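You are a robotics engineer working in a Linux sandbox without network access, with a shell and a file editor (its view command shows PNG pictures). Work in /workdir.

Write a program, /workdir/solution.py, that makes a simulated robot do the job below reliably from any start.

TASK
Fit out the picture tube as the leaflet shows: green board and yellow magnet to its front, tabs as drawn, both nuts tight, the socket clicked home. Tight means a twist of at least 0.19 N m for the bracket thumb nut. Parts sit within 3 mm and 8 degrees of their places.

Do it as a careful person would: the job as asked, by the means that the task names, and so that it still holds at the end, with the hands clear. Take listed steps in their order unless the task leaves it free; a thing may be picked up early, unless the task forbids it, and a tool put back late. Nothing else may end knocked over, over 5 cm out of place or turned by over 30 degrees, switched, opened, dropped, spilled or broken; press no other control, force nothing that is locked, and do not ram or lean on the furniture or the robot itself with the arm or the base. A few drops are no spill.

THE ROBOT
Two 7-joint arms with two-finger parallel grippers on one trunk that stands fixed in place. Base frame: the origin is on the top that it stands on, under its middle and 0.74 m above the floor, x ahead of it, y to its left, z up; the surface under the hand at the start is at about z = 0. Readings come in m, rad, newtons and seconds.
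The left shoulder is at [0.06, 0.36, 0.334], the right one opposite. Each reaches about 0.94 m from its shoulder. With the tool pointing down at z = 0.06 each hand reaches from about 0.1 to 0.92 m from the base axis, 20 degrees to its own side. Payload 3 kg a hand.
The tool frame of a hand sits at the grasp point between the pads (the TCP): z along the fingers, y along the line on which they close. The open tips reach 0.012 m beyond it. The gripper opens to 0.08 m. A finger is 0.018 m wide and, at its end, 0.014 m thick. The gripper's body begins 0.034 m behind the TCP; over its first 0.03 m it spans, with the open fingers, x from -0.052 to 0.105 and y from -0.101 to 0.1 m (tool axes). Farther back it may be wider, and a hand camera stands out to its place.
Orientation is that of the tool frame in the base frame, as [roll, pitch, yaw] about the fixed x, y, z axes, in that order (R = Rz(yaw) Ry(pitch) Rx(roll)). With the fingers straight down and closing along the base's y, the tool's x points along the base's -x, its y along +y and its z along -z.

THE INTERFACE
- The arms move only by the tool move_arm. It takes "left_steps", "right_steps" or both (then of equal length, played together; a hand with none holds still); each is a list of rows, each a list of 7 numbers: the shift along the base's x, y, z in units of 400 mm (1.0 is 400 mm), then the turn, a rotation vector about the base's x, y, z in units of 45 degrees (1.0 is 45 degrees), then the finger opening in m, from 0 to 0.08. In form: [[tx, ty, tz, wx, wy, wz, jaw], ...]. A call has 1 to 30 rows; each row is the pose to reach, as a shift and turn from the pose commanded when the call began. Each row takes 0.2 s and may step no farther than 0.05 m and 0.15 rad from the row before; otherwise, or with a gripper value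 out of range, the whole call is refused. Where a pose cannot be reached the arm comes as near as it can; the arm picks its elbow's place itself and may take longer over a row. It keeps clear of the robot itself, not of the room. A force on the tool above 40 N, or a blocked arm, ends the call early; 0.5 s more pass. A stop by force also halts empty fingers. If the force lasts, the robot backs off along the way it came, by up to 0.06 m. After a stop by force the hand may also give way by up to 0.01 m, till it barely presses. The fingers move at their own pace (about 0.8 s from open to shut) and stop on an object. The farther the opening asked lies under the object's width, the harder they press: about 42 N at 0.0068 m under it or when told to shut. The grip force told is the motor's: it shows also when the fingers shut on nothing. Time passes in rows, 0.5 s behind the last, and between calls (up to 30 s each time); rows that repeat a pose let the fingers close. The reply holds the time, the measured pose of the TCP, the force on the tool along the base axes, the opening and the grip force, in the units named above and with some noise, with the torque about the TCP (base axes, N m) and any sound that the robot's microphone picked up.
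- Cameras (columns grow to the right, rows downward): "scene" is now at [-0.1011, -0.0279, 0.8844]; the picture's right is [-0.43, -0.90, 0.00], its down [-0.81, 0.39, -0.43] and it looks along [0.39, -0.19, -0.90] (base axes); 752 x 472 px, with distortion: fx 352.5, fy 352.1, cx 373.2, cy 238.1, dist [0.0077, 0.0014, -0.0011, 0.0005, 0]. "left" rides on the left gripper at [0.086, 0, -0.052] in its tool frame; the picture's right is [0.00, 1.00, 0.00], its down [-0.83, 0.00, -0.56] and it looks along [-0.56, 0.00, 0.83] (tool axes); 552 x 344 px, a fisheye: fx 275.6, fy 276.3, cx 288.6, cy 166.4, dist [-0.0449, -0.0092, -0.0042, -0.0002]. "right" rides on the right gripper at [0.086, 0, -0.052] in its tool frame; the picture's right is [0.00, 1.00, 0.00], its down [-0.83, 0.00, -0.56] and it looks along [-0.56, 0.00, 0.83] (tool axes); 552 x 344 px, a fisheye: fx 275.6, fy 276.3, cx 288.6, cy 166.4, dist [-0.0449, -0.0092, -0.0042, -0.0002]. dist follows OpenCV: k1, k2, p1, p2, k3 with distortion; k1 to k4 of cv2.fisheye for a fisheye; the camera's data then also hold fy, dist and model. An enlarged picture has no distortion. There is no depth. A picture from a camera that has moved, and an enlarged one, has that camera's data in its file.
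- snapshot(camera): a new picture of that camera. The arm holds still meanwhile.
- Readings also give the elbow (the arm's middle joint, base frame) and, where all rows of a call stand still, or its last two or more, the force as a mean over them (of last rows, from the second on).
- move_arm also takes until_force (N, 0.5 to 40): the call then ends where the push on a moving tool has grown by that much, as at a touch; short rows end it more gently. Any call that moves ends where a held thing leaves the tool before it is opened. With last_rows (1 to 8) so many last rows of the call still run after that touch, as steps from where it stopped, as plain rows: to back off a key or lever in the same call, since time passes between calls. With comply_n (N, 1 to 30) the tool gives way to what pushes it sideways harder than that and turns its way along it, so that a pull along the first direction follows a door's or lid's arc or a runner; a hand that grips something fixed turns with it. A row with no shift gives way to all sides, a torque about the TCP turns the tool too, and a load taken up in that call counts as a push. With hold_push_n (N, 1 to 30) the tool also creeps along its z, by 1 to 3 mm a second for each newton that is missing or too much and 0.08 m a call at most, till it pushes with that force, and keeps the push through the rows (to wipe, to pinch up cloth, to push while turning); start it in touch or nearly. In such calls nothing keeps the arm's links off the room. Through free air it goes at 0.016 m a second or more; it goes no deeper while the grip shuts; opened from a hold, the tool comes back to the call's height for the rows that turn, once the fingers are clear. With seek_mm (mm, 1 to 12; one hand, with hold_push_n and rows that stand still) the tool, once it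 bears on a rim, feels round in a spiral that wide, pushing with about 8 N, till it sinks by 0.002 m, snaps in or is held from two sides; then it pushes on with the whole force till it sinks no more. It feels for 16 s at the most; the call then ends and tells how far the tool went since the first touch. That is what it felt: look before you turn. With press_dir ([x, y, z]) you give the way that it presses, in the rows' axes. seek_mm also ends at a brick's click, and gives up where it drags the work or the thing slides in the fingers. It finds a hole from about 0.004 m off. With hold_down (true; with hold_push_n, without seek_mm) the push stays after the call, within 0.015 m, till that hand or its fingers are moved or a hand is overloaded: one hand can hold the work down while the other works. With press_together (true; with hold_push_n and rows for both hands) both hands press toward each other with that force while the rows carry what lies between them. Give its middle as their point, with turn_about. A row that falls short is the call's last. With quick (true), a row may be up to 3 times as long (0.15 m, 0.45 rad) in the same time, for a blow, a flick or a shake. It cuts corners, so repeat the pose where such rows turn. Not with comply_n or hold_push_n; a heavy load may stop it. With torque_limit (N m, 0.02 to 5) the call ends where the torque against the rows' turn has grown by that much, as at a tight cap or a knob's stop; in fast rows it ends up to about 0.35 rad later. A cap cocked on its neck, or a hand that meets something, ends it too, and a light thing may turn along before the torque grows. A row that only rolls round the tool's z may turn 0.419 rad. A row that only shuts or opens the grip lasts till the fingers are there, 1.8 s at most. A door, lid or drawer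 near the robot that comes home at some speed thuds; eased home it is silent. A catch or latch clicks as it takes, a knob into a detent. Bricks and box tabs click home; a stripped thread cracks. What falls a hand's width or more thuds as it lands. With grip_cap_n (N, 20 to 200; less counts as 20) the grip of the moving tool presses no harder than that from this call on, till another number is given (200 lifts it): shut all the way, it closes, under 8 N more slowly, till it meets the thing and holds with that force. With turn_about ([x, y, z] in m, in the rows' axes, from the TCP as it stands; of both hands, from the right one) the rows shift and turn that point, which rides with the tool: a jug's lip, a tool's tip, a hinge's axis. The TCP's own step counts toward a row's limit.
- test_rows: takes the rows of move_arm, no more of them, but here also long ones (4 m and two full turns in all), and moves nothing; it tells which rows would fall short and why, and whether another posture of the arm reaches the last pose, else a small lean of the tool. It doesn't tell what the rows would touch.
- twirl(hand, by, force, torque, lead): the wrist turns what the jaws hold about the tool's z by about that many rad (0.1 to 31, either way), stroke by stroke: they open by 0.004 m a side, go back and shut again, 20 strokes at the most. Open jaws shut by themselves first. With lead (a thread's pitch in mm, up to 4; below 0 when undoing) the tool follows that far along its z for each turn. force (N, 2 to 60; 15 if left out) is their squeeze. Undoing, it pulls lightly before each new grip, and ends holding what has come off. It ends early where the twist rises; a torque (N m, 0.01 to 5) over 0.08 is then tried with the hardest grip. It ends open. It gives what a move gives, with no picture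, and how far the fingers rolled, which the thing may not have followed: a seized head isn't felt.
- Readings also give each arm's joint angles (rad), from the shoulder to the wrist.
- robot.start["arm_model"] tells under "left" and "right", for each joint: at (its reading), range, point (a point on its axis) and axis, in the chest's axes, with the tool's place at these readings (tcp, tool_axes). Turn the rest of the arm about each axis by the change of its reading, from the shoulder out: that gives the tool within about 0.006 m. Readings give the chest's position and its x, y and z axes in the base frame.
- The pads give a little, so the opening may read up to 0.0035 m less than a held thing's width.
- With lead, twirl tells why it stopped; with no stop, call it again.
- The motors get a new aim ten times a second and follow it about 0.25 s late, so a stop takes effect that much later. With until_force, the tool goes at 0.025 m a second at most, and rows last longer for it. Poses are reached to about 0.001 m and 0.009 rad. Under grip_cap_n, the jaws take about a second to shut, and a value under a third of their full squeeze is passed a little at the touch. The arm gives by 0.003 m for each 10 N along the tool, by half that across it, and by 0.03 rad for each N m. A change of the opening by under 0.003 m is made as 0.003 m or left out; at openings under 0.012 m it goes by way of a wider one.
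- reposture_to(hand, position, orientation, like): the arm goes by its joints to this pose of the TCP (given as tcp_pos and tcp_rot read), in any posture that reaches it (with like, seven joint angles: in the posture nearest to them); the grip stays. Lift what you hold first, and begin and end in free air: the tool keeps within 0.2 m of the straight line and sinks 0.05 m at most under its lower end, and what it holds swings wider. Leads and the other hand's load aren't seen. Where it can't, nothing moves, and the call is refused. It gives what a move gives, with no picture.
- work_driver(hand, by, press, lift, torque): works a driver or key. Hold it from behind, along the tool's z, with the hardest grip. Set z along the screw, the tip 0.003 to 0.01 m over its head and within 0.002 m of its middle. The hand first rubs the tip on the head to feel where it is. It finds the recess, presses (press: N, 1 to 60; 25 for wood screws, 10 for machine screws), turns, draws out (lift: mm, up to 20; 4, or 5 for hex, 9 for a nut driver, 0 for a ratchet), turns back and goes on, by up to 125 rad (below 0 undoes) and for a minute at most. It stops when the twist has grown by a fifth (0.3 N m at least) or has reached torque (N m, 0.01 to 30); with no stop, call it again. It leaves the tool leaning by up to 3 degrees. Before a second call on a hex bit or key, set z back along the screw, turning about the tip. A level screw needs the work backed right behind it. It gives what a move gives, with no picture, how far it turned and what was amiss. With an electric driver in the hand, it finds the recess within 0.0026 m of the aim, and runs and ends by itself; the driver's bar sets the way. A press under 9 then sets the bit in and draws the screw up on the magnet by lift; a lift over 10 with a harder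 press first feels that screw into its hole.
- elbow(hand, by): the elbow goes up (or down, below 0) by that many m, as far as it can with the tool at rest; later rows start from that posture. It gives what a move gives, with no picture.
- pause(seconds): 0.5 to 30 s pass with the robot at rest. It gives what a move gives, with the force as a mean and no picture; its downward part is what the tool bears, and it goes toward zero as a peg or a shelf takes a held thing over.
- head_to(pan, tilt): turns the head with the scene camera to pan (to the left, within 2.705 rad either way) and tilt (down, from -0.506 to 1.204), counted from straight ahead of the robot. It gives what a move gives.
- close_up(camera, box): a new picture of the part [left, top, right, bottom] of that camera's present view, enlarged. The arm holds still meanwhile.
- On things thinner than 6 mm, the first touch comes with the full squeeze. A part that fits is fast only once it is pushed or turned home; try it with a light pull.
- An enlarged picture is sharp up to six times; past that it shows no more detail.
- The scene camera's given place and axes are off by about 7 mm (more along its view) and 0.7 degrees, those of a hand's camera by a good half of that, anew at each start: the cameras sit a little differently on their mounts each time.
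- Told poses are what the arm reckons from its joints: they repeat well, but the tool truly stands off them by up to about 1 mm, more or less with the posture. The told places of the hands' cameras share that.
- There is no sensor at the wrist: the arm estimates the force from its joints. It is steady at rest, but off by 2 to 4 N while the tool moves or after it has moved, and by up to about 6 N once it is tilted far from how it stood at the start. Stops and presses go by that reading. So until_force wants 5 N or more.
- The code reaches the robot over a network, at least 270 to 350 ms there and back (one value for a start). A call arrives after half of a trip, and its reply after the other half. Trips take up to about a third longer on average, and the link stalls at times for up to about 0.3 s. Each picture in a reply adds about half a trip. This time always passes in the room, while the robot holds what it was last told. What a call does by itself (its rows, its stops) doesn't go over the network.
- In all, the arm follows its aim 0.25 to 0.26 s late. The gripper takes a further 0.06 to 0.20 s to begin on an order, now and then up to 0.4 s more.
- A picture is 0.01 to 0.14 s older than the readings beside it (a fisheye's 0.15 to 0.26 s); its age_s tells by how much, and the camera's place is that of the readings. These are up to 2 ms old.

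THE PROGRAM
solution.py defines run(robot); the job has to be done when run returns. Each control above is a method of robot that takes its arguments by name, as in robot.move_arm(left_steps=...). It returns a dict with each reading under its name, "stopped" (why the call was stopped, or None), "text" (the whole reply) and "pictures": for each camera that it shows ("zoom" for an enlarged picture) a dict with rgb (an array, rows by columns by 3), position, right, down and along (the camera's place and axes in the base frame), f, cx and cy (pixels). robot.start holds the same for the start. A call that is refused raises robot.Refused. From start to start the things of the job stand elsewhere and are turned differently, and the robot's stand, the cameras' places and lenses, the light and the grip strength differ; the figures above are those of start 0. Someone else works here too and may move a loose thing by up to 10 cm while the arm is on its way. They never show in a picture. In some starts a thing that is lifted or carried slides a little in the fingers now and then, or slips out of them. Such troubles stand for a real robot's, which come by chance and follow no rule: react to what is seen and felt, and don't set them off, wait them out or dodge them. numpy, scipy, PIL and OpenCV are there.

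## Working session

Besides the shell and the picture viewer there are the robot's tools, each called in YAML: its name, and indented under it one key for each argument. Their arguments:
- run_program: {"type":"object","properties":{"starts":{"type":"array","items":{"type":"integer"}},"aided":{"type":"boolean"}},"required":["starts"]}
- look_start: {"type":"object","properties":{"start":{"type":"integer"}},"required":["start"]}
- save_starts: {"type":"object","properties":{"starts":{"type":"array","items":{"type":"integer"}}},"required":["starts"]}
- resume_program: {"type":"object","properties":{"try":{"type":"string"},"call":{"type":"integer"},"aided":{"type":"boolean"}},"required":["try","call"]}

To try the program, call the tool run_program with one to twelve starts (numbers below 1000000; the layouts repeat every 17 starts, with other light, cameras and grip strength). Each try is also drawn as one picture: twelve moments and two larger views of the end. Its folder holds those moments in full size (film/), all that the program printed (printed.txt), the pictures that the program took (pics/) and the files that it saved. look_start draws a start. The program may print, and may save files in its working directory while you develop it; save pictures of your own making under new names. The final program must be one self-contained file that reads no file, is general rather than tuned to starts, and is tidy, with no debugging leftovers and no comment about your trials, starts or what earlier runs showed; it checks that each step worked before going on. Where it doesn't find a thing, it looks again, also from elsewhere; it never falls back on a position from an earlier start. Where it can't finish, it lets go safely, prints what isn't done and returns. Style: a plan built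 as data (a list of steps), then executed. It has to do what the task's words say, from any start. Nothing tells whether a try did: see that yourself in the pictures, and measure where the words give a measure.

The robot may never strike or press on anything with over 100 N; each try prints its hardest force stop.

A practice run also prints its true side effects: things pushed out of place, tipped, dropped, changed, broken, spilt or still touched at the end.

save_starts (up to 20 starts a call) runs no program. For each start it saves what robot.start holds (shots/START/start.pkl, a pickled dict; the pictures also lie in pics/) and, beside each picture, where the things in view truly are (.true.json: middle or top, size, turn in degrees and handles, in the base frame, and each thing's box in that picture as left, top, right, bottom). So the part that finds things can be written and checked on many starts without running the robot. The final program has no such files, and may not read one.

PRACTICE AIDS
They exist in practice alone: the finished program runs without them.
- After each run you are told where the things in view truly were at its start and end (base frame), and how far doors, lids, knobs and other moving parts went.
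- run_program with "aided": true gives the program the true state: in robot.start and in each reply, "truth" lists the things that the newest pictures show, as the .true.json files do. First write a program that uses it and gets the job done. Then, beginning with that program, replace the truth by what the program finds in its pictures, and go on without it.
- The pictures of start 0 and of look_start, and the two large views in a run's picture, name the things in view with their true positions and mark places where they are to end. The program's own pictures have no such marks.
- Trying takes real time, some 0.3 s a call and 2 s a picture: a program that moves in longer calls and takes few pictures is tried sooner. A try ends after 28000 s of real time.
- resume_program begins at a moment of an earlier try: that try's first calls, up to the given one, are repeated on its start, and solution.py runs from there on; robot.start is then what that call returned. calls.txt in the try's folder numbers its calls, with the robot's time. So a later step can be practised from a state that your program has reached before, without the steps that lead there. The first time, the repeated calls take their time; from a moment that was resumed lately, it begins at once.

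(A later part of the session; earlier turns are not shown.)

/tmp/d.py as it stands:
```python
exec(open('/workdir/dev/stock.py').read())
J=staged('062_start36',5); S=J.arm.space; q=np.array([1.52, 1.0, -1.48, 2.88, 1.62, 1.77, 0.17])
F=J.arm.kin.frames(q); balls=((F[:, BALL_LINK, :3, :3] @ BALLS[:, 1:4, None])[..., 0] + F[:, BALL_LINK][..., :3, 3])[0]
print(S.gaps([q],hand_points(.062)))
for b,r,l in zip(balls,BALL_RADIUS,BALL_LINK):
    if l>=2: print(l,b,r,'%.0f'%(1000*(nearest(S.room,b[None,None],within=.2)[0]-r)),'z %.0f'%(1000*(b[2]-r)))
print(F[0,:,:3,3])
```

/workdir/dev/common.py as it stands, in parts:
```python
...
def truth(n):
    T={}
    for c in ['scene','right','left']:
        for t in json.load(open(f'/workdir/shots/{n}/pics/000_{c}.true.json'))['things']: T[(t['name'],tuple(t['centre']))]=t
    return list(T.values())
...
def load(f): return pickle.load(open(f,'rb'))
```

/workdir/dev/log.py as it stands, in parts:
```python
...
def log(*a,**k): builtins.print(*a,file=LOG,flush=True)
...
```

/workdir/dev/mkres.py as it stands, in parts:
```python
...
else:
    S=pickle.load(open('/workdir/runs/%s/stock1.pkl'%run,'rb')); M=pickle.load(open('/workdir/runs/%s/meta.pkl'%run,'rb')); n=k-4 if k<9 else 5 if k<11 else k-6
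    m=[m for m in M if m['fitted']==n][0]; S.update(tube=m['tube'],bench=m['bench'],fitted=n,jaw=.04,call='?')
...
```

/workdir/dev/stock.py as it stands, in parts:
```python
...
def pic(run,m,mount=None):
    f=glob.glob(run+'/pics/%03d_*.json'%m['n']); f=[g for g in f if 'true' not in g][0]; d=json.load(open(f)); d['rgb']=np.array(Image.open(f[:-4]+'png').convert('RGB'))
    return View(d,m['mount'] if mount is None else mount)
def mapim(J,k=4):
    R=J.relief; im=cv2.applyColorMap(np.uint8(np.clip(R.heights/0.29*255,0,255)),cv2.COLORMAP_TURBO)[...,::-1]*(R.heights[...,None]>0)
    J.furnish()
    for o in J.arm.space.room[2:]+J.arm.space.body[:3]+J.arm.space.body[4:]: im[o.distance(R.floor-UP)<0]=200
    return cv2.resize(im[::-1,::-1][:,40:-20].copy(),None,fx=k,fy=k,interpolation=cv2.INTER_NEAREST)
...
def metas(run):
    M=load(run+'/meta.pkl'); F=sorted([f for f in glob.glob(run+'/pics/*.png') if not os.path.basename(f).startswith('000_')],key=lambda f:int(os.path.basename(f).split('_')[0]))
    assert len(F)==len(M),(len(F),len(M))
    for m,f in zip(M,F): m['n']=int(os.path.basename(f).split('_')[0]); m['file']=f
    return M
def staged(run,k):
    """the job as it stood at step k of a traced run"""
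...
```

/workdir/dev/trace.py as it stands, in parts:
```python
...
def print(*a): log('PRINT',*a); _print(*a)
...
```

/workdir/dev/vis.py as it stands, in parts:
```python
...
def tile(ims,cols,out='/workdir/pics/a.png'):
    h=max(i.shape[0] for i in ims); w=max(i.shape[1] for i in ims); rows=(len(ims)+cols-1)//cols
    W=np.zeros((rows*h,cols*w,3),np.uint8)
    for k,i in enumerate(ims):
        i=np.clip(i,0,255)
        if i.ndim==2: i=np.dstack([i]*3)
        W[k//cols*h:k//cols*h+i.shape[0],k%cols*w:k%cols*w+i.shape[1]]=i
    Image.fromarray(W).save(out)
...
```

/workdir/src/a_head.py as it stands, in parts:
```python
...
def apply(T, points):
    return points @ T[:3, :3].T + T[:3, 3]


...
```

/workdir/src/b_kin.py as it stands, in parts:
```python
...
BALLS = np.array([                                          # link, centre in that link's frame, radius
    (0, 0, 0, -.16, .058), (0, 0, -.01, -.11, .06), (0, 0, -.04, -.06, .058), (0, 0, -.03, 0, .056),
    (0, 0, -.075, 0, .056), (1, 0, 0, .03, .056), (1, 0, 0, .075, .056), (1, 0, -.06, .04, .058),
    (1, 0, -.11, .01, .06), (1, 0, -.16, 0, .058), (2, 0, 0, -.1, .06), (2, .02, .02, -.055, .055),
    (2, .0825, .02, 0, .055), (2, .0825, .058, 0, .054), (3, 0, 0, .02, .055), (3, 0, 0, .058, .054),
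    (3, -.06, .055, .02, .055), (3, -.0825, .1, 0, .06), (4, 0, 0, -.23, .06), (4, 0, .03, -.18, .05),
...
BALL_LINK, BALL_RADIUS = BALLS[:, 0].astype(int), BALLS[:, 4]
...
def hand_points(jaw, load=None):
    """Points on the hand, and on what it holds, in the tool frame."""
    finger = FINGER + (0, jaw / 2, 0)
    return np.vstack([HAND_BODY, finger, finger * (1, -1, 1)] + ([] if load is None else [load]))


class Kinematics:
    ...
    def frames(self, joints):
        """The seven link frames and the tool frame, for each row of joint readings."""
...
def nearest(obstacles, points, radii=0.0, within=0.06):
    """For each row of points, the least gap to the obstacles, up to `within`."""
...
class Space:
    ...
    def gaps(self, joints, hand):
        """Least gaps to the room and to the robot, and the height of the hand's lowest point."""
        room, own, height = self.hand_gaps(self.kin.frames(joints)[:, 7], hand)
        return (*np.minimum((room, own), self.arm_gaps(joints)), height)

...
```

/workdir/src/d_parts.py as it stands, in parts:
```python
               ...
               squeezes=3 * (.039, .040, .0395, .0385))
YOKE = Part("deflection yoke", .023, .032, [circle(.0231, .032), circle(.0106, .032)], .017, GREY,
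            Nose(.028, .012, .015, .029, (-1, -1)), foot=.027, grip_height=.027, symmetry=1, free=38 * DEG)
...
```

View /workdir/runs/062_start36/film.png

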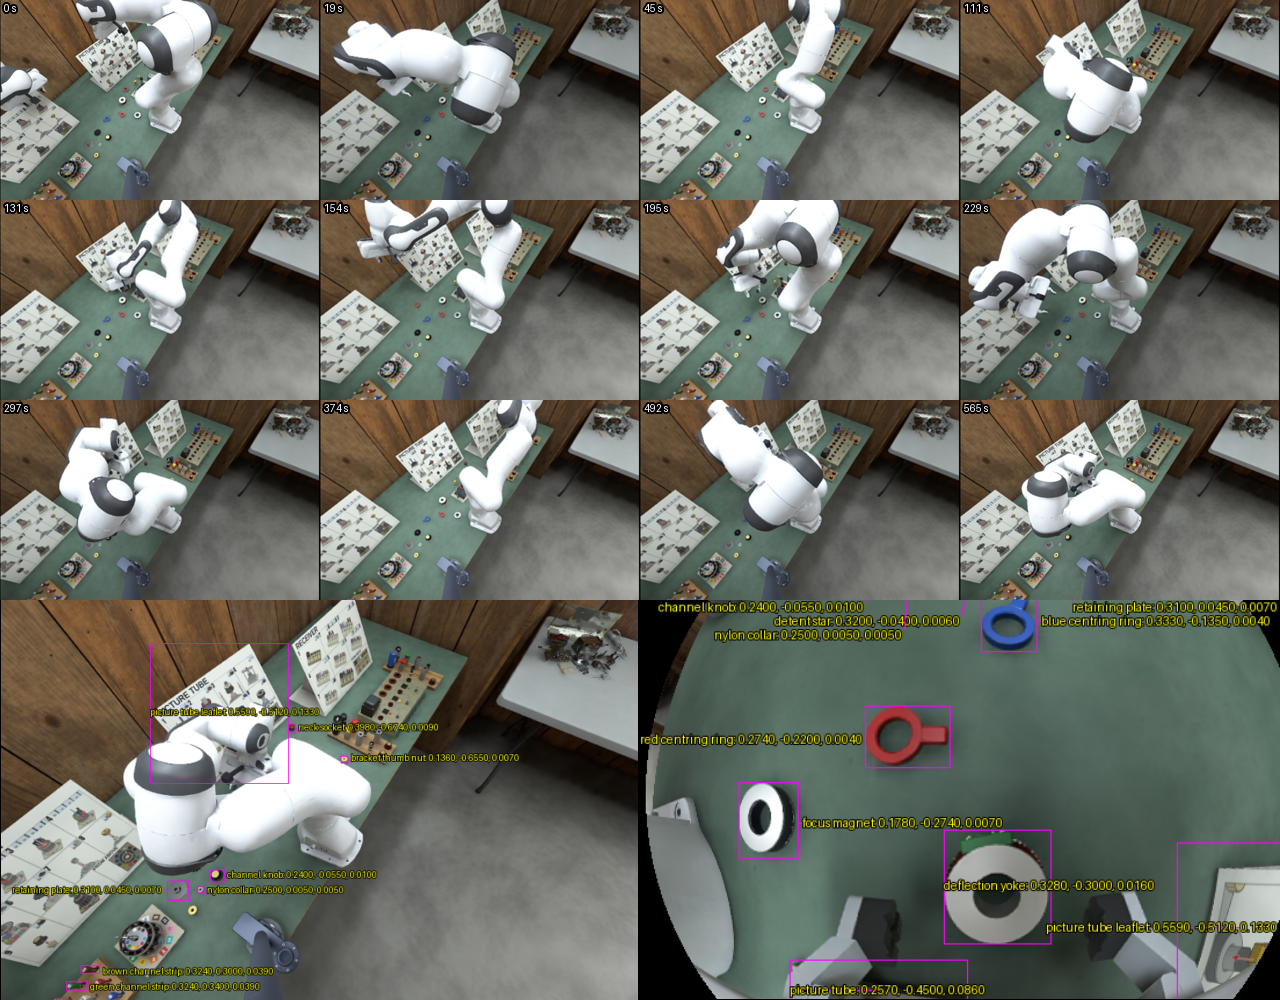

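```bash
cd /workdir; cat >> /tmp/d.py <<'E'
T=F[0,7].copy(); T[:3,3]=(0.3262,-0.305,0.083)
print(apply(np.linalg.inv(T),np.array([[.257,-.384,.130],[.257,-.45,.172]])))
run='/workdir/runs/062_start38'; M=metas(run); ims=[]
for m in M[:40]:
    if m['who']=='look_round' and 'zoom' in m['file']: ims.append(cv2.resize(pic(run,m).rgb,(400,400)))
tile(ims[:12],4); print(M[20]['bench'],M[-1]['bench'])
E
python3 /tmp/d.py | tail -3
```

```text
[[-0.02  -0.075 -0.085]
 [-0.037 -0.08  -0.161]]
[-0.02  -0.262] [-0.02  -0.263]
```

View /workdir/pics/a.png

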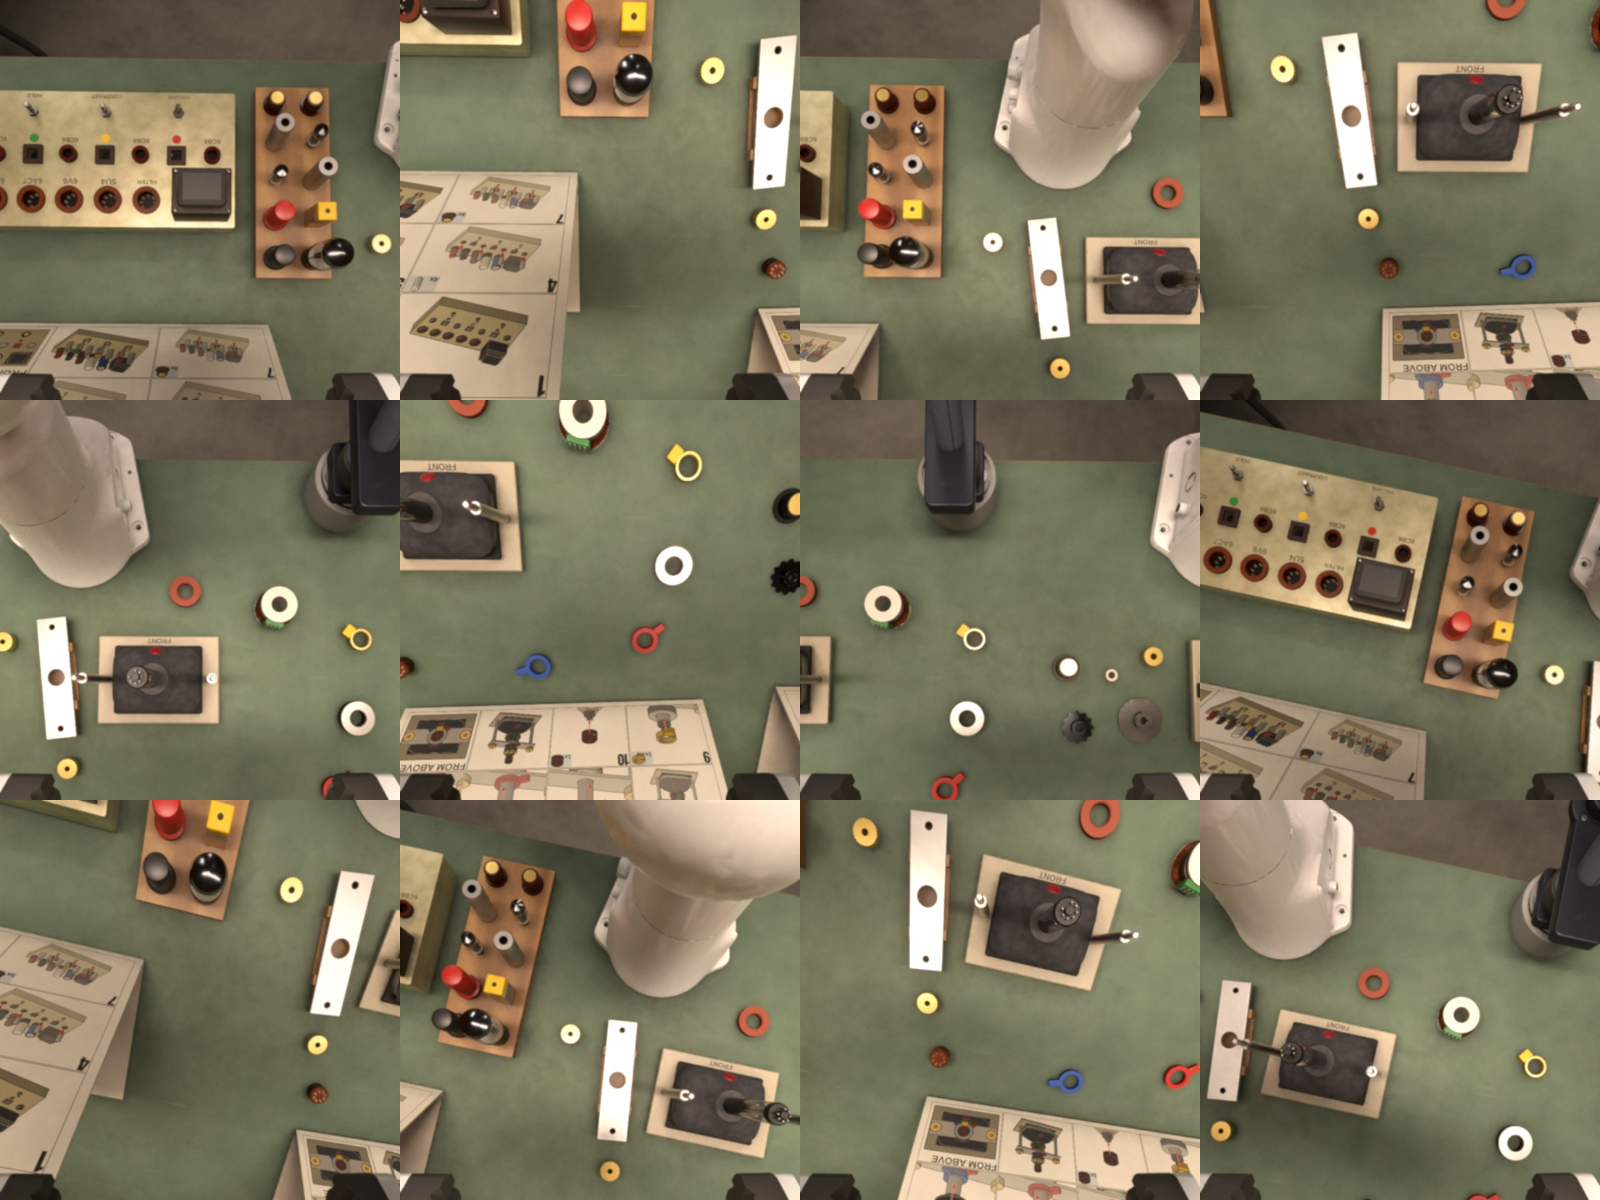

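```bash
cd /workdir; for n in 39 40 41 43 47; do echo "== $n"; grep -v "snapshot\|close_up\|     fit\|sightings" runs/062_start$n/log.txt | sed 's/ q=\[.*\]//; s/move_a //; s/ Tz=[-0-9.]*//' | cut -c1-150 | grep -B6 "^PRINT fit" | grep -v "^  ->\|^look_round\|^map_b\|^  cpu\|^take_st" | head -40; done
```

```text
== 39
   #173 repost t=324 (2.5) p=[0.2021, -0.4826, 0.0757] w=0.0416 g=0 F=[-0.8, -1.2, -1.0] 
look_at bracket thumb nut(202.0 -480.5 0.0) az 0.0 tilt 0.0
   #175 t=326 (2.6) p=[0.2035, -0.4831, 0.0424] w=0.0416 g=0 F=[-1.0, -2.3, 1.9] 
   #176 t=329 (5.3) p=[0.2033, -0.4845, 0.0159] w=0.0416 g=0 F=[-1.2, -1.5, 2.2] 
   #177 t=330 (4.4) p=[0.2034, -0.4844, 0.016] w=0.0251 g=30 F=[-1.8, -2.3, 1.4] 
   #178 t=332 (2.6) p=[0.2032, -0.4843, 0.076] w=0.0000 g=23 F=[-1.0, -4.2, -1.0] stopped in row 2 (right hand): the held thing left the tool; the com
PRINT fit the left bracket thumb nut: the bracket thumb nut isn't in the hand
== 40
   REFUSED reposture_to it found no way there; nothing moved [-1.09, -0.09, 0.52, 2.84, 1.88, -0.02, 0.53]
   #397 repost t=863 (3.6) p=[0.1734, -0.5988, 0.0895] w=0.0319 g=22 F=[-0.4, 1.0, 0.6] 
   #398 repost t=865 (6.4) p=[0.2831, -0.6175, 0.1317] w=0.0319 g=22 F=[-0.3, 1.3, 1.3] 
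   #399 repost t=867 (7.4) p=[0.4509, -0.4335, 0.1927] w=0.0319 g=22 F=[0.6, -1.0, 2.1] 
   #400 repost t=869 (4.6) p=[0.4567, -0.3623, 0.1948] w=0.0000 g=17 F=[0.8, 0.5, 2.0] stopped (right hand): the held thing left the tool; the command
   #401 repost t=870 (4.0) p=[0.4512, -0.4336, 0.1921] w=0.0000 g=16 F=[1.2, 1.3, 2.2] 
PRINT fit the red centring ring: stopped (right hand): the held thing left the tool; the commanded pose is now the measured one
--
look_at red centring ring(396.4 -287.2 0.0) az 157.5 tilt 0.0
   #439 repost t=949 (7.3) p=[0.4144, -0.2265, 0.1462] w=0.0560 g=0 F=[0.9, 0.1, -0.3] 
   #440 repost t=952 (6.9) p=[0.361, -0.1768, 0.131] w=0.0560 g=0 F=[1.2, 0.5, 1.1] 
   #441 repost t=955 (6.9) p=[0.3793, -0.2473, 0.1285] w=0.0560 g=0 F=[-1.7, 1.8, 1.3] 
   #443 repost t=958 (4.2) p=[0.3586, -0.2826, 0.1164] w=0.0560 g=0 F=[-0.5, 1.4, 0.7] 
   #444 repost t=960 (6.5) p=[0.3987, -0.3314, 0.1289] w=0.0560 g=0 F=[1.4, 1.3, -0.5] 
PRINT fit the red centring ring: the red centring ring isn't where it was
--
PRINT fit the red centring ring: the red centring ring wasn't seen
--
PRINT fit the red centring ring: the red centring ring wasn't seen
--
PRINT fit the red centring ring: the red centring ring wasn't seen
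== 41
   #109 t=216 (2.5) p=[0.3311, -0.4832, 0.0819] w=0.0428 g=30 F=[1.1, 0.2, -1.1] 
   #110 repost t=218 (4.2) p=[0.3522, -0.3919, 0.1633] w=0.0428 g=30 F=[-0.1, -1.6, -2.3] 
   #111 repost t=220 (4.3) p=[0.305, -0.2982, 0.1879] w=0.0428 g=30 F=[-0.1, -0.9, -0.5] 
thread yoke bracket (256.0 -350.4 108.0) az -90.1 tilt 0.0 [0. 0.]
gauge_hold
PRINT fit the yoke bracket: the yoke bracket doesn't sit in the hand as it should
--
   #122 repost t=246 (4.9) p=[0.4102, -0.1663, 0.2756] w=0.0536 g=0 F=[0.4, -0.1, 2.6] 
   #123 repost t=248 (6.2) p=[0.3108, -0.1346, 0.0804] w=0.0536 g=0 F=[-0.3, 1.0, 0.1] 
   #124 repost t=251 (5.0) p=[0.4179, -0.0637, 0.0757] w=0.0536 g=0 F=[-1.2, -0.7, 1.0] 
look_at yoke bracket(480.0 -100.0 0.0) az -30.0 tilt 0.0
   #126 repost t=254 (4.6) p=[0.4305, -0.1157, 0.0917] w=0.0536 g=0 F=[-0.9, 0.1, 0.8] 
   #127 repost t=257 (4.0) p=[0.5171, -0.0755, 0.1273] w=0.0536 g=0 F=[-0.8, 0.7, -1.0] 
PRINT fit the yoke bracket: the yoke bracket isn't where it was
--
   #475 repost t=1019 (4.1) p=[0.4518, -0.1298, 0.1622] w=0.0496 g=0 F=[1.7, -0.4, 0.5] 
   #476 repost t=1022 (4.9) p=[0.347, -0.0388, 0.0758] w=0.0496 g=0 F=[2.6, -0.7, 0.5] 
look_at blue centring ring(348.3 -36.8 0.0) az 72.0 tilt 0.0
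   #478 t=1024 (4.3) p=[0.3487, -0.0392, 0.0352] w=0.0496 g=0 F=[-0.2, -1.7, 1.0] 
   #479 t=1026 (3.6) p=[0.3486, -0.0394, 0.0163] w=0.0496 g=0 F=[0.4, -1.1, 1.5] 
   #480 t=1028 (2.6) p=[0.3486, -0.0395, 0.0163] w=0.0000 g=23 F=[0.4, -1.2, 1.5] 
PRINT fit the blue centring ring: the blue centring ring isn't in the hand
== 43
   #64 t=147 (4.7) p=[0.1206, -0.0431, 0.0166] w=0.0470 g=0 F=[0.7, 1.4, 2.1] 
   #65 t=149 (2.2) p=[0.1206, -0.0431, 0.0166] w=0.0400 g=0 F=[0.5, 1.2, 2.1] 
   #66 t=150 (2.1) p=[0.1206, -0.0431, 0.0165] w=0.0481 g=0 F=[0.5, 1.3, 2.1] 
   #67 t=152 (2.3) p=[0.1206, -0.0431, 0.0165] w=0.0400 g=0 F=[0.5, 1.3, 2.2] 
   #68 t=154 (1.6) p=[0.1206, -0.0431, 0.0165] w=0.0481 g=0 F=[0.2, 1.3, 2.3] 
   #69 t=156 (3.8) p=[0.1206, -0.0431, 0.0164] w=0.0380 g=0 F=[0.6, 1.3, 1.9] 
PRINT fit the rubber cushion ring: the rubber cushion ring isn't in the hand
== 47
   #56 repost t=119 (4.8) p=[0.0229, -0.1807, 0.0758] w=0.0580 g=0 F=[-2.2, -0.6, -2.0] 
look_at rubber cushion ring(24.3 -182.0 0.0) az 0.0 tilt 0.0
   #59 t=121 (1.9) p=[0.0238, -0.1805, 0.0355] w=0.0580 g=0 F=[-2.9, 0.4, -0.1] 
   #60 t=123 (3.0) p=[0.0244, -0.1811, 0.0166] w=0.0580 g=0 F=[-2.9, 1.4, -1.1] 
   #61 t=125 (4.8) p=[0.0243, -0.1811, 0.0166] w=0.0396 g=6 F=[-2.7, 0.9, -1.2] 
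   #62 t=126 (3.5) p=[0.0238, -0.1811, 0.0768] w=0.0396 g=0 F=[-2.9, 0.5, -1.5] 
PRINT fit the rubber cushion ring: the rubber cushion ring isn't in the hand
--
   #128 t=254 (2.3) p=[0.0295, -0.1791, 0.0163] w=0.0472 g=0 F=[-2.8, 3.2, -0.7] 
   #129 t=256 (3.8) p=[0.0294, -0.1793, 0.0162] w=0.0400 g=0 F=[-2.9, 3.1, -0.7] 
   #130 t=257 (2.3) p=[0.0294, -0.1792, 0.0171] w=0.0480 g=0 F=[-2.7, 2.6, -1.3] 
   #131 t=259 (2.0) p=[0.0294, -0.1792, 0.0171] w=0.0400 g=0 F=[-2.6, 2.4, -1.5] 
   #132 t=260 (2.4) p=[0.0294, -0.1792, 0.017] w=0.0480 g=0 F=[-2.7, 2.6, -1.4] 
   #133 t=262 (2.7) p=[0.0294, -0.1792, 0.017] w=0.0380 g=0 F=[-2.5, 2.4, -1.4] 
PRINT fit the rubber cushion ring: the rubber cushion ring isn't in the hand
--
   #257 repost t=475 (2.0) p=[0.1439, -0.6313, 0.3818] w=0.0416 g=0 F=[-2.4, -2.1, -1.5] 
   #258 repost t=477 (2.8) p=[0.2551, -0.7208, 0.2579] w=0.0416 g=0 F=[-1.4, -2.4, -0.8] 
   #259 repost t=480 (1.7) p=[0.3858, -0.6448, 0.0759] w=0.0416 g=0 F=[-2.5, -1.3, -2.7] 
look_at bracket thumb nut(386.3 -647.3 0.0) az 0.0 tilt 0.0
   #261 t=481 (1.3) p=[0.3868, -0.6455, 0.0419] w=0.0416 g=0 F=[-3.0, -1.2, -0.4] 
   #262 t=485 (3.4) p=[0.3868, -0.6498, 0.0325] w=0.0416 g=0 F=[-3.9, -1.0, -1.4] stopped in row 9 (right hand): the arm was blocked (forearm on somet
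PRINT fit the left bracket thumb nut: the hand met something beside the bracket thumb nut
--
   #298 repost t=558 (2.9) p=[0.2692, -0.809, 0.5049] w=0.0416 g=0 F=[-1.8, -3.4, -2.1]  hardest press of base, trunk or arm so far: 43 N
   #299 repost t=561 (2.4) p=[0.3646, -0.6973, 0.3129] w=0.0416 g=0 F=[-1.8, -2.6, -0.4]  hardest press of base, trunk or arm so far: 43 N
   #300 repost t=563 (2.6) p=[0.3857, -0.6443, 0.0756] w=0.0416 g=0 F=[-2.6, -0.4, -1.7]  hardest press of base, trunk or arm so far: 43 N
look_at bracket thumb nut(386.1 -647.1 0.0) az 0.0 tilt 0.0
   #302 t=565 (1.6) p=[0.387, -0.6455, 0.0421] w=0.0416 g=0 F=[-1.4, 0.0, 0.0]  hardest press of base, trunk or arm so far: 43 N
   #303 t=568 (3.8) p=[0.3864, -0.6496, 0.0326] w=0.0416 g=0 F=[-1.3, 0.1, -3.1] stopped in row 9 (right hand): the arm was blocked (forearm on someth
PRINT fit the left bracket thumb nut: the hand met something beside the bracket thumb nut
--
approach red centring ring(391.2 -445.2 0.0) az 140.0 tilt 0.0 (392.4 -446.5 16.0) az 133.2 tilt 145.0 0.05 (259.3 -451.9 196.0) az 125.4 tilt 145.0
   #537 t=1110 (3.0) p=[0.2594, -0.3352, 0.1351] w=0.0496 g=0 F=[0.1, -0.6, -2.1]  hardest press of base, trunk or arm so far: 43 N
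   #538 repost t=1115 (8.2) p=[0.5071, -0.4555, 0.3089] w=0.0496 g=0 F=[-3.7, 2.8, 1.0]  hardest press of base, trunk or arm so far: 43 N
   #539 repost t=1116 (3.5) p=[0.5048, -0.5771, 0.3697] w=0.0496 g=0 F=[-1.5, 1.7, 0.7]  hardest press of base, trunk or arm so far: 43 N
   #540 repost t=1119 (4.6) p=[0.3927, -0.4464, 0.0757] w=0.0496 g=0 F=[-0.8, -2.6, -1.4]  hardest press of base, trunk or arm so far: 43 N
look_at red centring ring(391.2 -445.2 0.0) az 140.0 tilt 0.0
PRINT fit the red centring ring: the red centring ring lies otherwise than it seemed
```

save_starts:
  starts: [1000,1001,1002,1003,1004,1005,1006,1007,1008,1009,1010,1011,1012,1013,1014,1015,1016,1017,1018,1019]

```text
shots/1000: start.pkl, pics/000_scene.true.json, pics/000_right.true.json, pics/000_left.true.json
shots/1001: start.pkl, pics/000_scene.true.json, pics/000_right.true.json, pics/000_left.true.json
shots/1002: start.pkl, pics/000_scene.true.json, pics/000_right.true.json, pics/000_left.true.json
shots/1003: start.pkl, pics/000_scene.true.json, pics/000_right.true.json, pics/000_left.true.json
shots/1004: start.pkl, pics/000_scene.true.json, pics/000_right.true.json, pics/000_left.true.json
shots/1005: start.pkl, pics/000_scene.true.json, pics/000_right.true.json, pics/000_left.true.json
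shots/1006: start.pkl, pics/000_scene.true.json, pics/000_right.true.json, pics/000_left.true.json
shots/1007: start.pkl, pics/000_scene.true.json, pics/000_right.true.json, pics/000_left.true.json
shots/1008: start.pkl, pics/000_scene.true.json, pics/000_right.true.json, pics/000_left.true.json
shots/1009: start.pkl, pics/000_scene.true.json, pics/000_right.true.json, pics/000_left.true.json
shots/1010: start.pkl, pics/000_scene.true.json, pics/000_right.true.json, pics/000_left.true.json
shots/1011: start.pkl, pics/000_scene.true.json, pics/000_right.true.json, pics/000_left.true.json
shots/1012: start.pkl, pics/000_scene.true.json, pics/000_right.true.json, pics/000_left.true.json
shots/1013: start.pkl, pics/000_scene.true.json, pics/000_right.true.json, pics/000_left.true.json
shots/1014: start.pkl, pics/000_scene.true.json, pics/000_right.true.json, pics/000_left.true.json
shots/1015: start.pkl, pics/000_scene.true.json, pics/000_right.true.json, pics/000_left.true.json
shots/1016: start.pkl, pics/000_scene.true.json, pics/000_right.true.json, pics/000_left.true.json
shots/1017: start.pkl, pics/000_scene.true.json, pics/000_right.true.json, pics/000_left.true.json
shots/1018: start.pkl, pics/000_scene.true.json, pics/000_right.true.json, pics/000_left.true.json
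shots/1019: start.pkl, pics/000_scene.true.json, pics/000_right.true.json, pics/000_left.true.json
```

```bash
cd /workdir; grep "^   #\(259\|262\|300\|303\) \|^pick bracket th" runs/062_start47/log.txt | cut -c1-330; ls runs/062_start47/; cat > /tmp/d.py <<'E'
exec(open('/workdir/dev/stock.py').read())
import re
J=staged('062_start47',7); S=J.arm.space
l=[l for l in open(J.run+'/log.txt') if l.startswith('   #259 ')][0]; q=np.array(eval(re.search(r'q=(\[.*?\])',l)[1]))
F=J.arm.kin.frames(q); balls=((F[:, BALL_LINK, :3, :3] @ BALLS[:, 1:4, None])[..., 0] + F[:, BALL_LINK][..., :3, 3])[0]
print(S.gaps([q],hand_points(.042)))
for b,r,l in zip(balls,BALL_RADIUS,BALL_LINK):
    if l>=2: print(l,b,r,'%.0f'%(1000*(nearest(S.room,b[None,None],within=.2)[0]-r)),'z %.0f'%(1000*(b[2]-r)))
print([(k,t['centre'],t['size']) for k,t in J.truth.items() if t['centre'][1]<-.7 and t['centre'][0]>.2])
tile([mapim(J)],1)
E
python3 /tmp/d.py
```

```text
pick bracket thumb nut(386.3 -647.3 0.0) az 0.0 tilt 0.0 score 0.218 side 0 lean 45 slide 0.000
   #259 repost t=480 (1.7) p=[0.3858, -0.6448, 0.0759] w=0.0416 g=0 F=[-2.5, -1.3, -2.7] Tz=0.2 q=[1.16, -0.75, -1.9, 2.7, -2.22, 1.16, -0.75] 
   #262 move_a t=485 (3.4) p=[0.3868, -0.6498, 0.0325] w=0.0416 g=0 F=[-3.9, -1.0, -1.4] Tz=0.27 stopped in row 9 (right hand): the arm was blocked (forearm on something outside); the commanded pose is now t the right forearm leant on something, up to 43 N hardest press of base, trunk or arm so far: 43 N
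pick bracket thumb nut(386.1 -647.1 0.0) az 0.0 tilt 0.0 score 0.218 side 0 lean 45 slide 0.000
   #300 repost t=563 (2.6) p=[0.3857, -0.6443, 0.0756] w=0.0416 g=0 F=[-2.6, -0.4, -1.7] Tz=0.25 q=[1.15, -0.76, -1.89, 2.7, -2.22, 1.18, -0.76]  hardest press of base, trunk or arm so far: 43 N
   #303 move_a t=568 (3.8) p=[0.3864, -0.6496, 0.0326] w=0.0416 g=0 F=[-1.3, 0.1, -3.1] Tz=-0.13 stopped in row 9 (right hand): the arm was blocked (forearm on something outside); the commanded pose is now t the right forearm leant on something, up to 43 N hardest press of base, trunk or arm so far: 43 N
pick bracket thumb nut(385.9 -647.2 0.0) az 0.0 tilt 0.0 score 0.218 side 0 lean 45 slide 0.000
pick bracket thumb nut(152.5 -671.7 0.0) az 0.0 tilt 0.0 score 0.183 side 0 lean 35 slide 0.000
calls.txt
film
film.png
log.txt
meta.pkl
pics
printed.txt
solution.py
state_10.pkl
state_11.pkl
state_12.pkl
state_13.pkl
state_14.pkl
state_15.pkl
state_16.pkl
state_2.pkl
state_3.pkl
state_4.pkl
state_5.pkl
state_6.pkl
state_7.pkl
state_8.pkl
state_9.pkl
stock1.pkl
stock2.pkl
stock3.pkl
stock4.pkl
stock5.pkl
(array([0.033]), array([0.041]), array([0.06]))
2 [ 0.001 -0.495  0.492] 0.06 140 z 432
2 [ 0.016 -0.525  0.534] 0.055 145 z 479
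2 [ 0.049 -0.596  0.56 ] 0.055 145 z 505
2 [ 0.071 -0.577  0.585] 0.054 146 z 531
3 [ 0.026 -0.617  0.534] 0.055 145 z 479
3 [ 0.005 -0.636  0.51 ] 0.054 146 z 456
3 [ 0.093 -0.648  0.499] 0.055 145 z 444
3 [ 0.143 -0.642  0.481] 0.06 140 z 421
4 [ 0.175 -0.625  0.44 ] 0.06 140 z 380
4 [ 0.179 -0.599  0.388] 0.05 150 z 338
4 [ 0.176 -0.57   0.331] 0.035 165 z 296
4 [ 0.192 -0.55   0.286] 0.035 126 z 251
4 [ 0.242 -0.527  0.228] 0.052 39 z 176
4 [ 0.283 -0.543  0.252] 0.052 69 z 200
5 [ 0.311 -0.555  0.269] 0.05 98 z 219
5 [ 0.333 -0.525  0.243] 0.048 75 z 195
5 [ 0.353 -0.473  0.246] 0.047 71 z 199
5 [ 0.359 -0.504  0.214] 0.047 69 z 167
6 [ 0.367 -0.549  0.168] 0.046 62 z 122
[('tall glass tube', [0.229, -0.748, 0.053], [0.034, 0.034, 0.1]), ('black metal tube', [0.229, -0.798, 0.036], [0.031, 0.031, 0.066]), ('chassis leaflet', [0.414, -1.015, 0.133], [0.42, 0.193, 0.265])]
```

View /workdir/pics/a.png

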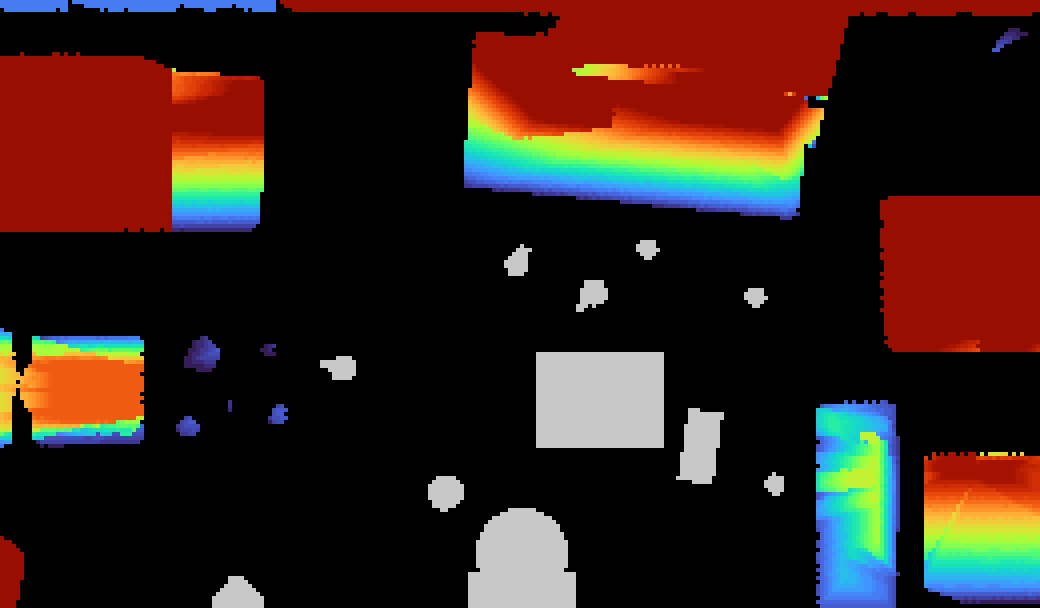

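```bash
cd /workdir; f() { grep -v "snapshot\|close_up\|     fit\|repost" runs/$1/log.txt | sed 's/ q=\[.*\]//; s/move_a //; s/ Tz=[-0-9.]*//; s/; the commanded.*//' | cut -c1-150; }; f 062_start43 | grep -m1 -A26 "^pick rubber" | tail -25; f 062_start43 | grep "^  -> rubber\|^pick rubber"; echo; f 062_start47 | grep "^  -> rubber\|^pick rubber\|sightings rubber"; f 062_start47 | grep -A12 "sightings rubber" | sed -n '14,27p'; f 062_start41 | grep -A1 "blue" | head -30
```

```text
   #42 t=109 (3.8) p=[0.2708, -0.3132, 0.2221] w=0.0580 g=0 F=[-0.4, 0.7, 1.3] 
look_at rubber cushion ring(118.8 -44.6 0.0) az 0.0 tilt 0.0
     sightings rubber cushion ring ['0.87 (118.2 -44.6 1.1) az 0.0 tilt 0.0', '0.87 (118.2 -44.6 1.1) az 0.0 tilt 0.0']
   #45 t=115 (1.8) p=[0.1201, -0.0448, 0.0353] w=0.0580 g=0 F=[1.0, 0.4, 1.9] 
   #46 t=117 (4.0) p=[0.1206, -0.0433, 0.0168] w=0.0580 g=0 F=[0.5, 1.0, 2.1] 
   #47 t=119 (1.8) p=[0.1206, -0.0434, 0.0165] w=0.0389 g=0 F=[0.5, 1.0, 2.2] 
   #48 t=120 (2.1) p=[0.1206, -0.0434, 0.0165] w=0.0470 g=0 F=[0.4, 0.7, 2.1] 
   #49 t=122 (2.4) p=[0.1206, -0.0434, 0.0164] w=0.0400 g=0 F=[0.5, 0.7, 2.1] 
   #50 t=124 (3.8) p=[0.1206, -0.0434, 0.0164] w=0.0481 g=0 F=[0.6, 0.9, 2.2] 
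   #51 t=126 (3.4) p=[0.1206, -0.0434, 0.0164] w=0.0400 g=0 F=[0.6, 1.0, 2.0] 
   #52 t=127 (2.1) p=[0.1206, -0.0434, 0.0163] w=0.0481 g=0 F=[0.6, 0.9, 2.3] 
   #53 t=129 (3.0) p=[0.1206, -0.0434, 0.0163] w=0.0380 g=0 F=[0.5, 0.7, 2.1] 
   #54 t=131 (4.2) p=[0.1206, -0.0432, 0.0164] w=0.0461 g=0 F=[0.7, 0.8, 2.0] 
   #55 t=132 (2.8) p=[0.1206, -0.0432, 0.0164] w=0.0389 g=0 F=[0.7, 0.7, 2.1] 
   #56 t=134 (2.5) p=[0.1206, -0.0432, 0.0164] w=0.0470 g=0 F=[0.3, 0.8, 2.0] 
   #57 t=136 (2.2) p=[0.1206, -0.0431, 0.0169] w=0.0400 g=0 F=[0.5, 1.3, 1.8] 
   #58 t=137 (1.5) p=[0.1206, -0.0431, 0.0169] w=0.0481 g=0 F=[0.6, 1.3, 2.0] 
   #59 t=139 (4.9) p=[0.1206, -0.0431, 0.0168] w=0.0400 g=0 F=[0.5, 1.0, 1.9] 
   #60 t=141 (1.8) p=[0.1206, -0.0431, 0.0168] w=0.0481 g=0 F=[0.6, 1.3, 1.9] 
   #61 t=142 (2.5) p=[0.1206, -0.0431, 0.0167] w=0.0380 g=0 F=[0.5, 1.0, 2.2] 
   #62 t=144 (1.7) p=[0.1206, -0.0431, 0.0167] w=0.0461 g=0 F=[0.4, 1.2, 2.0] 
   #63 t=146 (2.5) p=[0.1206, -0.0431, 0.0167] w=0.0389 g=0 F=[0.4, 1.3, 2.1] 
   #64 t=147 (4.7) p=[0.1206, -0.0431, 0.0166] w=0.0470 g=0 F=[0.7, 1.4, 2.1] 
   #65 t=149 (2.2) p=[0.1206, -0.0431, 0.0166] w=0.0400 g=0 F=[0.5, 1.2, 2.1] 
   #66 t=150 (2.1) p=[0.1206, -0.0431, 0.0165] w=0.0481 g=0 F=[0.5, 1.3, 2.1] 
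  -> rubber cushion ring(118.8 -44.6 0.0) az 0.0 tilt 0.0 truth ([0.117, -0.044, 0.004], 128.0)
pick rubber cushion ring(118.8 -44.6 0.0) az 0.0 tilt 0.0 score 0.237 side 0 lean 40 slide 0.000
  -> rubber cushion ring(119.9 -132.6 0.0) az 0.0 tilt 0.0 truth ([0.119, -0.132, 0.004], 136.0)
pick rubber cushion ring(119.9 -132.6 0.0) az 0.0 tilt 0.0 score 0.225 side 0 lean 40 slide 0.000

  -> rubber cushion ring(24.3 -182.0 0.0) az 0.0 tilt 0.0 truth ([0.024, -0.182, 0.004], 174.0)
pick rubber cushion ring(24.3 -182.0 0.0) az 0.0 tilt 0.0 score 0.073 side 0 lean 35 slide 0.000
     sightings rubber cushion ring ['0.80 (25.0 -181.8 1.2) az 0.0 tilt 0.0', '0.80 (25.0 -181.8 1.2) az 0.0 tilt 0.0']
  -> rubber cushion ring(24.1 -181.7 0.0) az 0.0 tilt 0.0 truth ([0.024, -0.182, 0.004], -176.0)
pick rubber cushion ring(24.1 -181.7 0.0) az 0.0 tilt 0.0 score 0.069 side 0 lean 35 slide 0.000
     sightings rubber cushion ring ['0.81 (30.0 -180.3 1.4) az 0.0 tilt 0.0']
  -> rubber cushion ring(102.9 -160.9 0.0) az 0.0 tilt 0.0 truth ([0.102, -0.161, 0.004], -172.0)
pick rubber cushion ring(102.9 -160.9 0.0) az 0.0 tilt 0.0 score 0.231 side 0 lean 45 slide 0.000
     sightings rubber cushion ring ['0.75 (103.3 -160.8 -0.6) az 0.0 tilt 0.0']
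--
     sightings rubber cushion ring ['0.81 (30.0 -180.3 1.4) az 0.0 tilt 0.0']
   #109 t=222 (2.4) p=[0.0285, -0.18, 0.0354] w=0.0580 g=0 F=[-1.4, 2.7, -0.3] 
   #110 t=224 (3.4) p=[0.0295, -0.179, 0.0168] w=0.0580 g=0 F=[-3.2, 3.1, -0.9] 
   #111 t=226 (3.1) p=[0.0294, -0.1791, 0.0168] w=0.0392 g=0 F=[-3.1, 3.1, -0.8] 
   #112 t=228 (2.7) p=[0.0294, -0.1791, 0.0168] w=0.0472 g=0 F=[-3.0, 3.3, -0.9] 
   #113 t=230 (4.5) p=[0.0294, -0.1791, 0.0168] w=0.0400 g=0 F=[-2.8, 3.2, -1.0] 
   #114 t=231 (1.8) p=[0.0294, -0.1791, 0.0168] w=0.0480 g=0 F=[-2.7, 3.2, -0.8] 
   #115 t=233 (2.7) p=[0.0295, -0.1791, 0.0167] w=0.0400 g=0 F=[-2.9, 3.2, -1.2] 
   #116 t=234 (2.7) p=[0.0295, -0.1791, 0.0167] w=0.0480 g=0 F=[-3.0, 3.1, -1.1] 
   #117 t=236 (2.3) p=[0.0294, -0.1791, 0.0167] w=0.0380 g=0 F=[-2.8, 3.0, -1.0] 
   #118 t=238 (2.4) p=[0.0295, -0.1791, 0.0166] w=0.0460 g=0 F=[-3.0, 3.0, -0.9] 
   #119 t=239 (3.5) p=[0.0295, -0.1791, 0.0166] w=0.0392 g=0 F=[-3.0, 3.1, -1.0] 
   #120 t=241 (2.3) p=[0.0295, -0.1791, 0.0166] w=0.0472 g=0 F=[-2.9, 3.1, -1.0] 
  -> blue centring ring(348.6 -37.3 0.0) az 73.0 tilt 0.0 truth ([0.352, -0.031, 0.004], 162.0)
  -> red centring ring(282.8 -79.0 0.0) az 90.5 tilt 0.0 truth ([0.284, -0.072, 0.004], 180.0)
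--
  -> blue centring ring(348.3 -36.8 0.0) az 72.0 tilt 0.0 truth ([0.352, -0.031, 0.004], 162.0)
  -> bracket thumb nut(86.5 -496.0 0.0) az 0.0 tilt 0.0 truth ([0.087, -0.496, 0.007], -66.0)
--
STEP 12 fit the blue centring ring call 471
fit blue centring ring
fetch blue centring ring
ways blue centring ring blue centring ring(348.3 -36.8 0.0) az 72.0 tilt 0.0
pick blue centring ring(348.3 -36.8 0.0) az 72.0 tilt 0.0 score 0.183 side 0 lean 45 slide 0.000
approach blue centring ring(348.3 -36.8 0.0) az 72.0 tilt 0.0 (347.6 -38.9 15.8) az 72.0 tilt 135.0 0.05 (256.9 -348.1 195.8) az -132.0 tilt 135.0
   #472 t=1013 (2.7) p=[0.2574, -0.3485, 0.2062] w=0.0496 g=0 F=[1.5, 1.0, -1.8] 
look_at blue centring ring(348.3 -36.8 0.0) az 72.0 tilt 0.0
     sightings blue centring ring ['0.74 (348.7 -37.3 0.0) az 72.0 tilt 0.0']
   #478 t=1024 (4.3) p=[0.3487, -0.0392, 0.0352] w=0.0496 g=0 F=[-0.2, -1.7, 1.0] 
--
PRINT fit the blue centring ring: the blue centring ring isn't in the hand
back_off
--
fit blue centring ring
fetch blue centring ring
take_stock
--
  -> blue centring ring(267.9 -39.3 0.0) az 80.0 tilt 0.0 truth ([0.27, -0.032, 0.004], 169.0)
  -> ion trap(379.2 -165.4 0.0) az 75.0 tilt 0.0 truth ([0.381, -0.16, 0.005], 165.0)
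--
ways blue centring ring blue centring ring(267.9 -39.3 0.0) az 80.0 tilt 0.0
pick blue centring ring(267.9 -39.3 0.0) az 80.0 tilt 0.0 score 0.182 side -30 lean 35 slide 0.000
approach blue centring ring(267.9 -39.3 0.0) az 80.0 tilt 0.0 (266.8 -40.6 16.0) az 50.0 tilt 145.0 0.05 (257.1 -349.2 196.0) az -162.0 tilt 145.0
```

```bash
cd /workdir; cat > /tmp/d.py <<'E'
exec(open('/workdir/dev/stock.py').read())
for run,name in [('042_start9','nut'),('042_start7','nut'),('048_start13','yoke bracket'),('048_start6','deflection'),('062_start39','nut'),('062_start40','red cen'),('062_start41','yoke bracket')]:
    try: M=load('/workdir/runs/%s/meta.pkl'%run)
    except Exception as e: print(run,e); continue
    last={}; print(run)
    for m in M:
        for k,t in m['truth'].items():
            if name in k and (k not in last or np.linalg.norm(np.subtract(t['centre'],last[k]))>.004):
                last[k]=t['centre']
                if t['centre'][2]<.06: print('   ',m['n'],m['who'],k,t['centre'],t['yaw'],'tilt',t['tilt'])
E
python3 /tmp/d.py; grep -v "snapshot\|close_up\|     fit" runs/062_start41/log.txt | grep -m1 -A22 "^   #10[4] " | cut -c1-190 | sed 's/ q=\[.*\]//'; grep -m1 -B12 "^PRINT" runs/062_start41/log.txt | grep "fit <" | head -12
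```

```text
042_start9
    4 look_round bracket thumb nut0 [0.205, -0.553, 0.007] -107.0 tilt 0
    4 look_round bracket thumb nut1 [0.257, -0.571, 0.007] -87.0 tilt 0
    24 look_round turret thumb nut [0.225, 0.16, 0.007] -90.0 tilt 0
    156 look_round bracket thumb nut8 [0.272, -0.541, 0.013] -174.0 tilt 90
042_start7
    4 look_round bracket thumb nut0 [0.196, -0.554, 0.007] 15.0 tilt 0
    4 look_round bracket thumb nut1 [0.087, -0.496, 0.007] -66.0 tilt 0
    23 look_round turret thumb nut [0.225, 0.16, 0.007] -90.0 tilt 0
    132 look_round bracket thumb nut2 [0.259, -0.591, 0.007] 15.0 tilt 0
048_start13
    4 look_round yoke bracket [0.199, -0.578, 0.017] -9.0 tilt 0
    119 look_round yoke bracket [0.195, -0.542, 0.012] 119.0 tilt 169
    175 look_at yoke bracket [0.42, -0.198, 0.003] -90.0 tilt 180
048_start6
    5 look_round deflection yoke [0.118, -0.239, 0.016] 33.0 tilt 0
    99 look_round deflection yoke [0.099, -0.232, 0.016] 56.0 tilt 0
062_start39
    5 look_round bracket thumb nut0 [0.204, -0.482, 0.007] -112.0 tilt 0
    5 look_round bracket thumb nut1 [0.246, -0.548, 0.007] -89.0 tilt 0
    23 look_round turret thumb nut [0.225, 0.16, 0.007] -90.0 tilt 0
062_start40
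    4 look_round red centring ring [0.083, -0.477, 0.004] -103.0 tilt 0
    407 look_round red centring ring [0.39, -0.283, 0.009] -109.0 tilt 23
062_start41
    5 look_round yoke bracket [0.28, -0.485, 0.017] 3.0 tilt 0
    113 gauge_hold yoke bracket [0.231, -0.468, 0.008] 28.0 tilt 6
    188 look_at yoke bracket [0.278, -0.181, 0.003] 179.0 tilt 0
   #104 repost t=208 (3.3) p=[0.3316, -0.4826, 0.0811] w=0.0536 g=0 F=[0.9, 0.6, 1.7] Tz=0.04 
look_at yoke bracket(279.4 -485.4 14.0) az 3.0 tilt 0.0
     sightings yoke bracket ['0.78 (279.5 -485.7 13.3) az 3.1 tilt 0.0', '0.53 (271.1 -486.1 12.6) az 3.0 tilt 0.0']
   #106 move_a t=211 (4.4) p=[0.3313, -0.4826, 0.0382] w=0.0536 g=0 F=[0.8, 0.9, 2.3] Tz=-0.01 
   #107 move_a t=213 (3.5) p=[0.3312, -0.4833, 0.0215] w=0.0536 g=0 F=[0.9, 1.1, 2.6] Tz=0.02 
   #108 move_a t=215 (2.6) p=[0.3313, -0.4833, 0.0216] w=0.0428 g=30 F=[1.0, 1.2, 2.8] Tz=0.01 
   #109 move_a t=216 (2.5) p=[0.3311, -0.4832, 0.0819] w=0.0428 g=30 F=[1.1, 0.2, -1.1] Tz=-0.12 
  cpu 2 s
   #110 repost t=218 (4.2) p=[0.3522, -0.3919, 0.1633] w=0.0428 g=30 F=[-0.1, -1.6, -2.3] Tz=0.04 
   #111 repost t=220 (4.3) p=[0.305, -0.2982, 0.1879] w=0.0428 g=30 F=[-0.1, -0.9, -0.5] Tz=0.05 
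thread yoke bracket (256.0 -350.4 108.0) az -90.1 tilt 0.0 [0. 0.]
gauge_hold
     sightings yoke bracket []
     sightings yoke bracket []
     sightings yoke bracket []
PRINT fit the yoke bracket: the yoke bracket doesn't sit in the hand as it should
back_off
   #113 move_a t=228 (14.8) p=[0.3049, -0.298, 0.2144] w=0.0428 g=29 F=[-0.1, 1.8, -1.5] Tz=-0.35 
lay_down
free_spots
   #114 repost t=230 (5.3) p=[0.3513, -0.0286, 0.2034] w=0.0428 g=30 F=[0.4, -1.2, 0.2] Tz=0.0 
   #115 repost t=232 (4.0) p=[0.435, -0.0738, 0.0675] w=0.0428 g=30 F=[-0.5, -0.1, 1.4] Tz=-0.02 
   #116 move_a t=233 (5.0) p=[0.4352, -0.0735, 0.0375] w=0.0428 g=30 F=[0.8, -0.8, 2.1] Tz=-0.1 
     fit <genexpr> share 0.09 (305.4 -349.4 180.8) az -90.8 tilt 0.7
     fit <genexpr> share 0.09 (305.4 -349.4 180.8) az -90.8 tilt 0.7
     fit <genexpr> share 0.10 (305.4 -349.5 180.5) az -91.2 tilt 1.8
     fit <genexpr> share 0.18 (304.3 -344.6 162.3) az -91.2 tilt 24.6
     fit <genexpr> share 0.08 (306.0 -347.7 172.1) az -89.9 tilt 12.3
     fit <genexpr> share 0.10 (304.9 -351.6 191.0) az -90.2 tilt 7.8
     fit <genexpr> share 0.11 (304.3 -350.5 199.1) az -91.1 tilt 18.7
```

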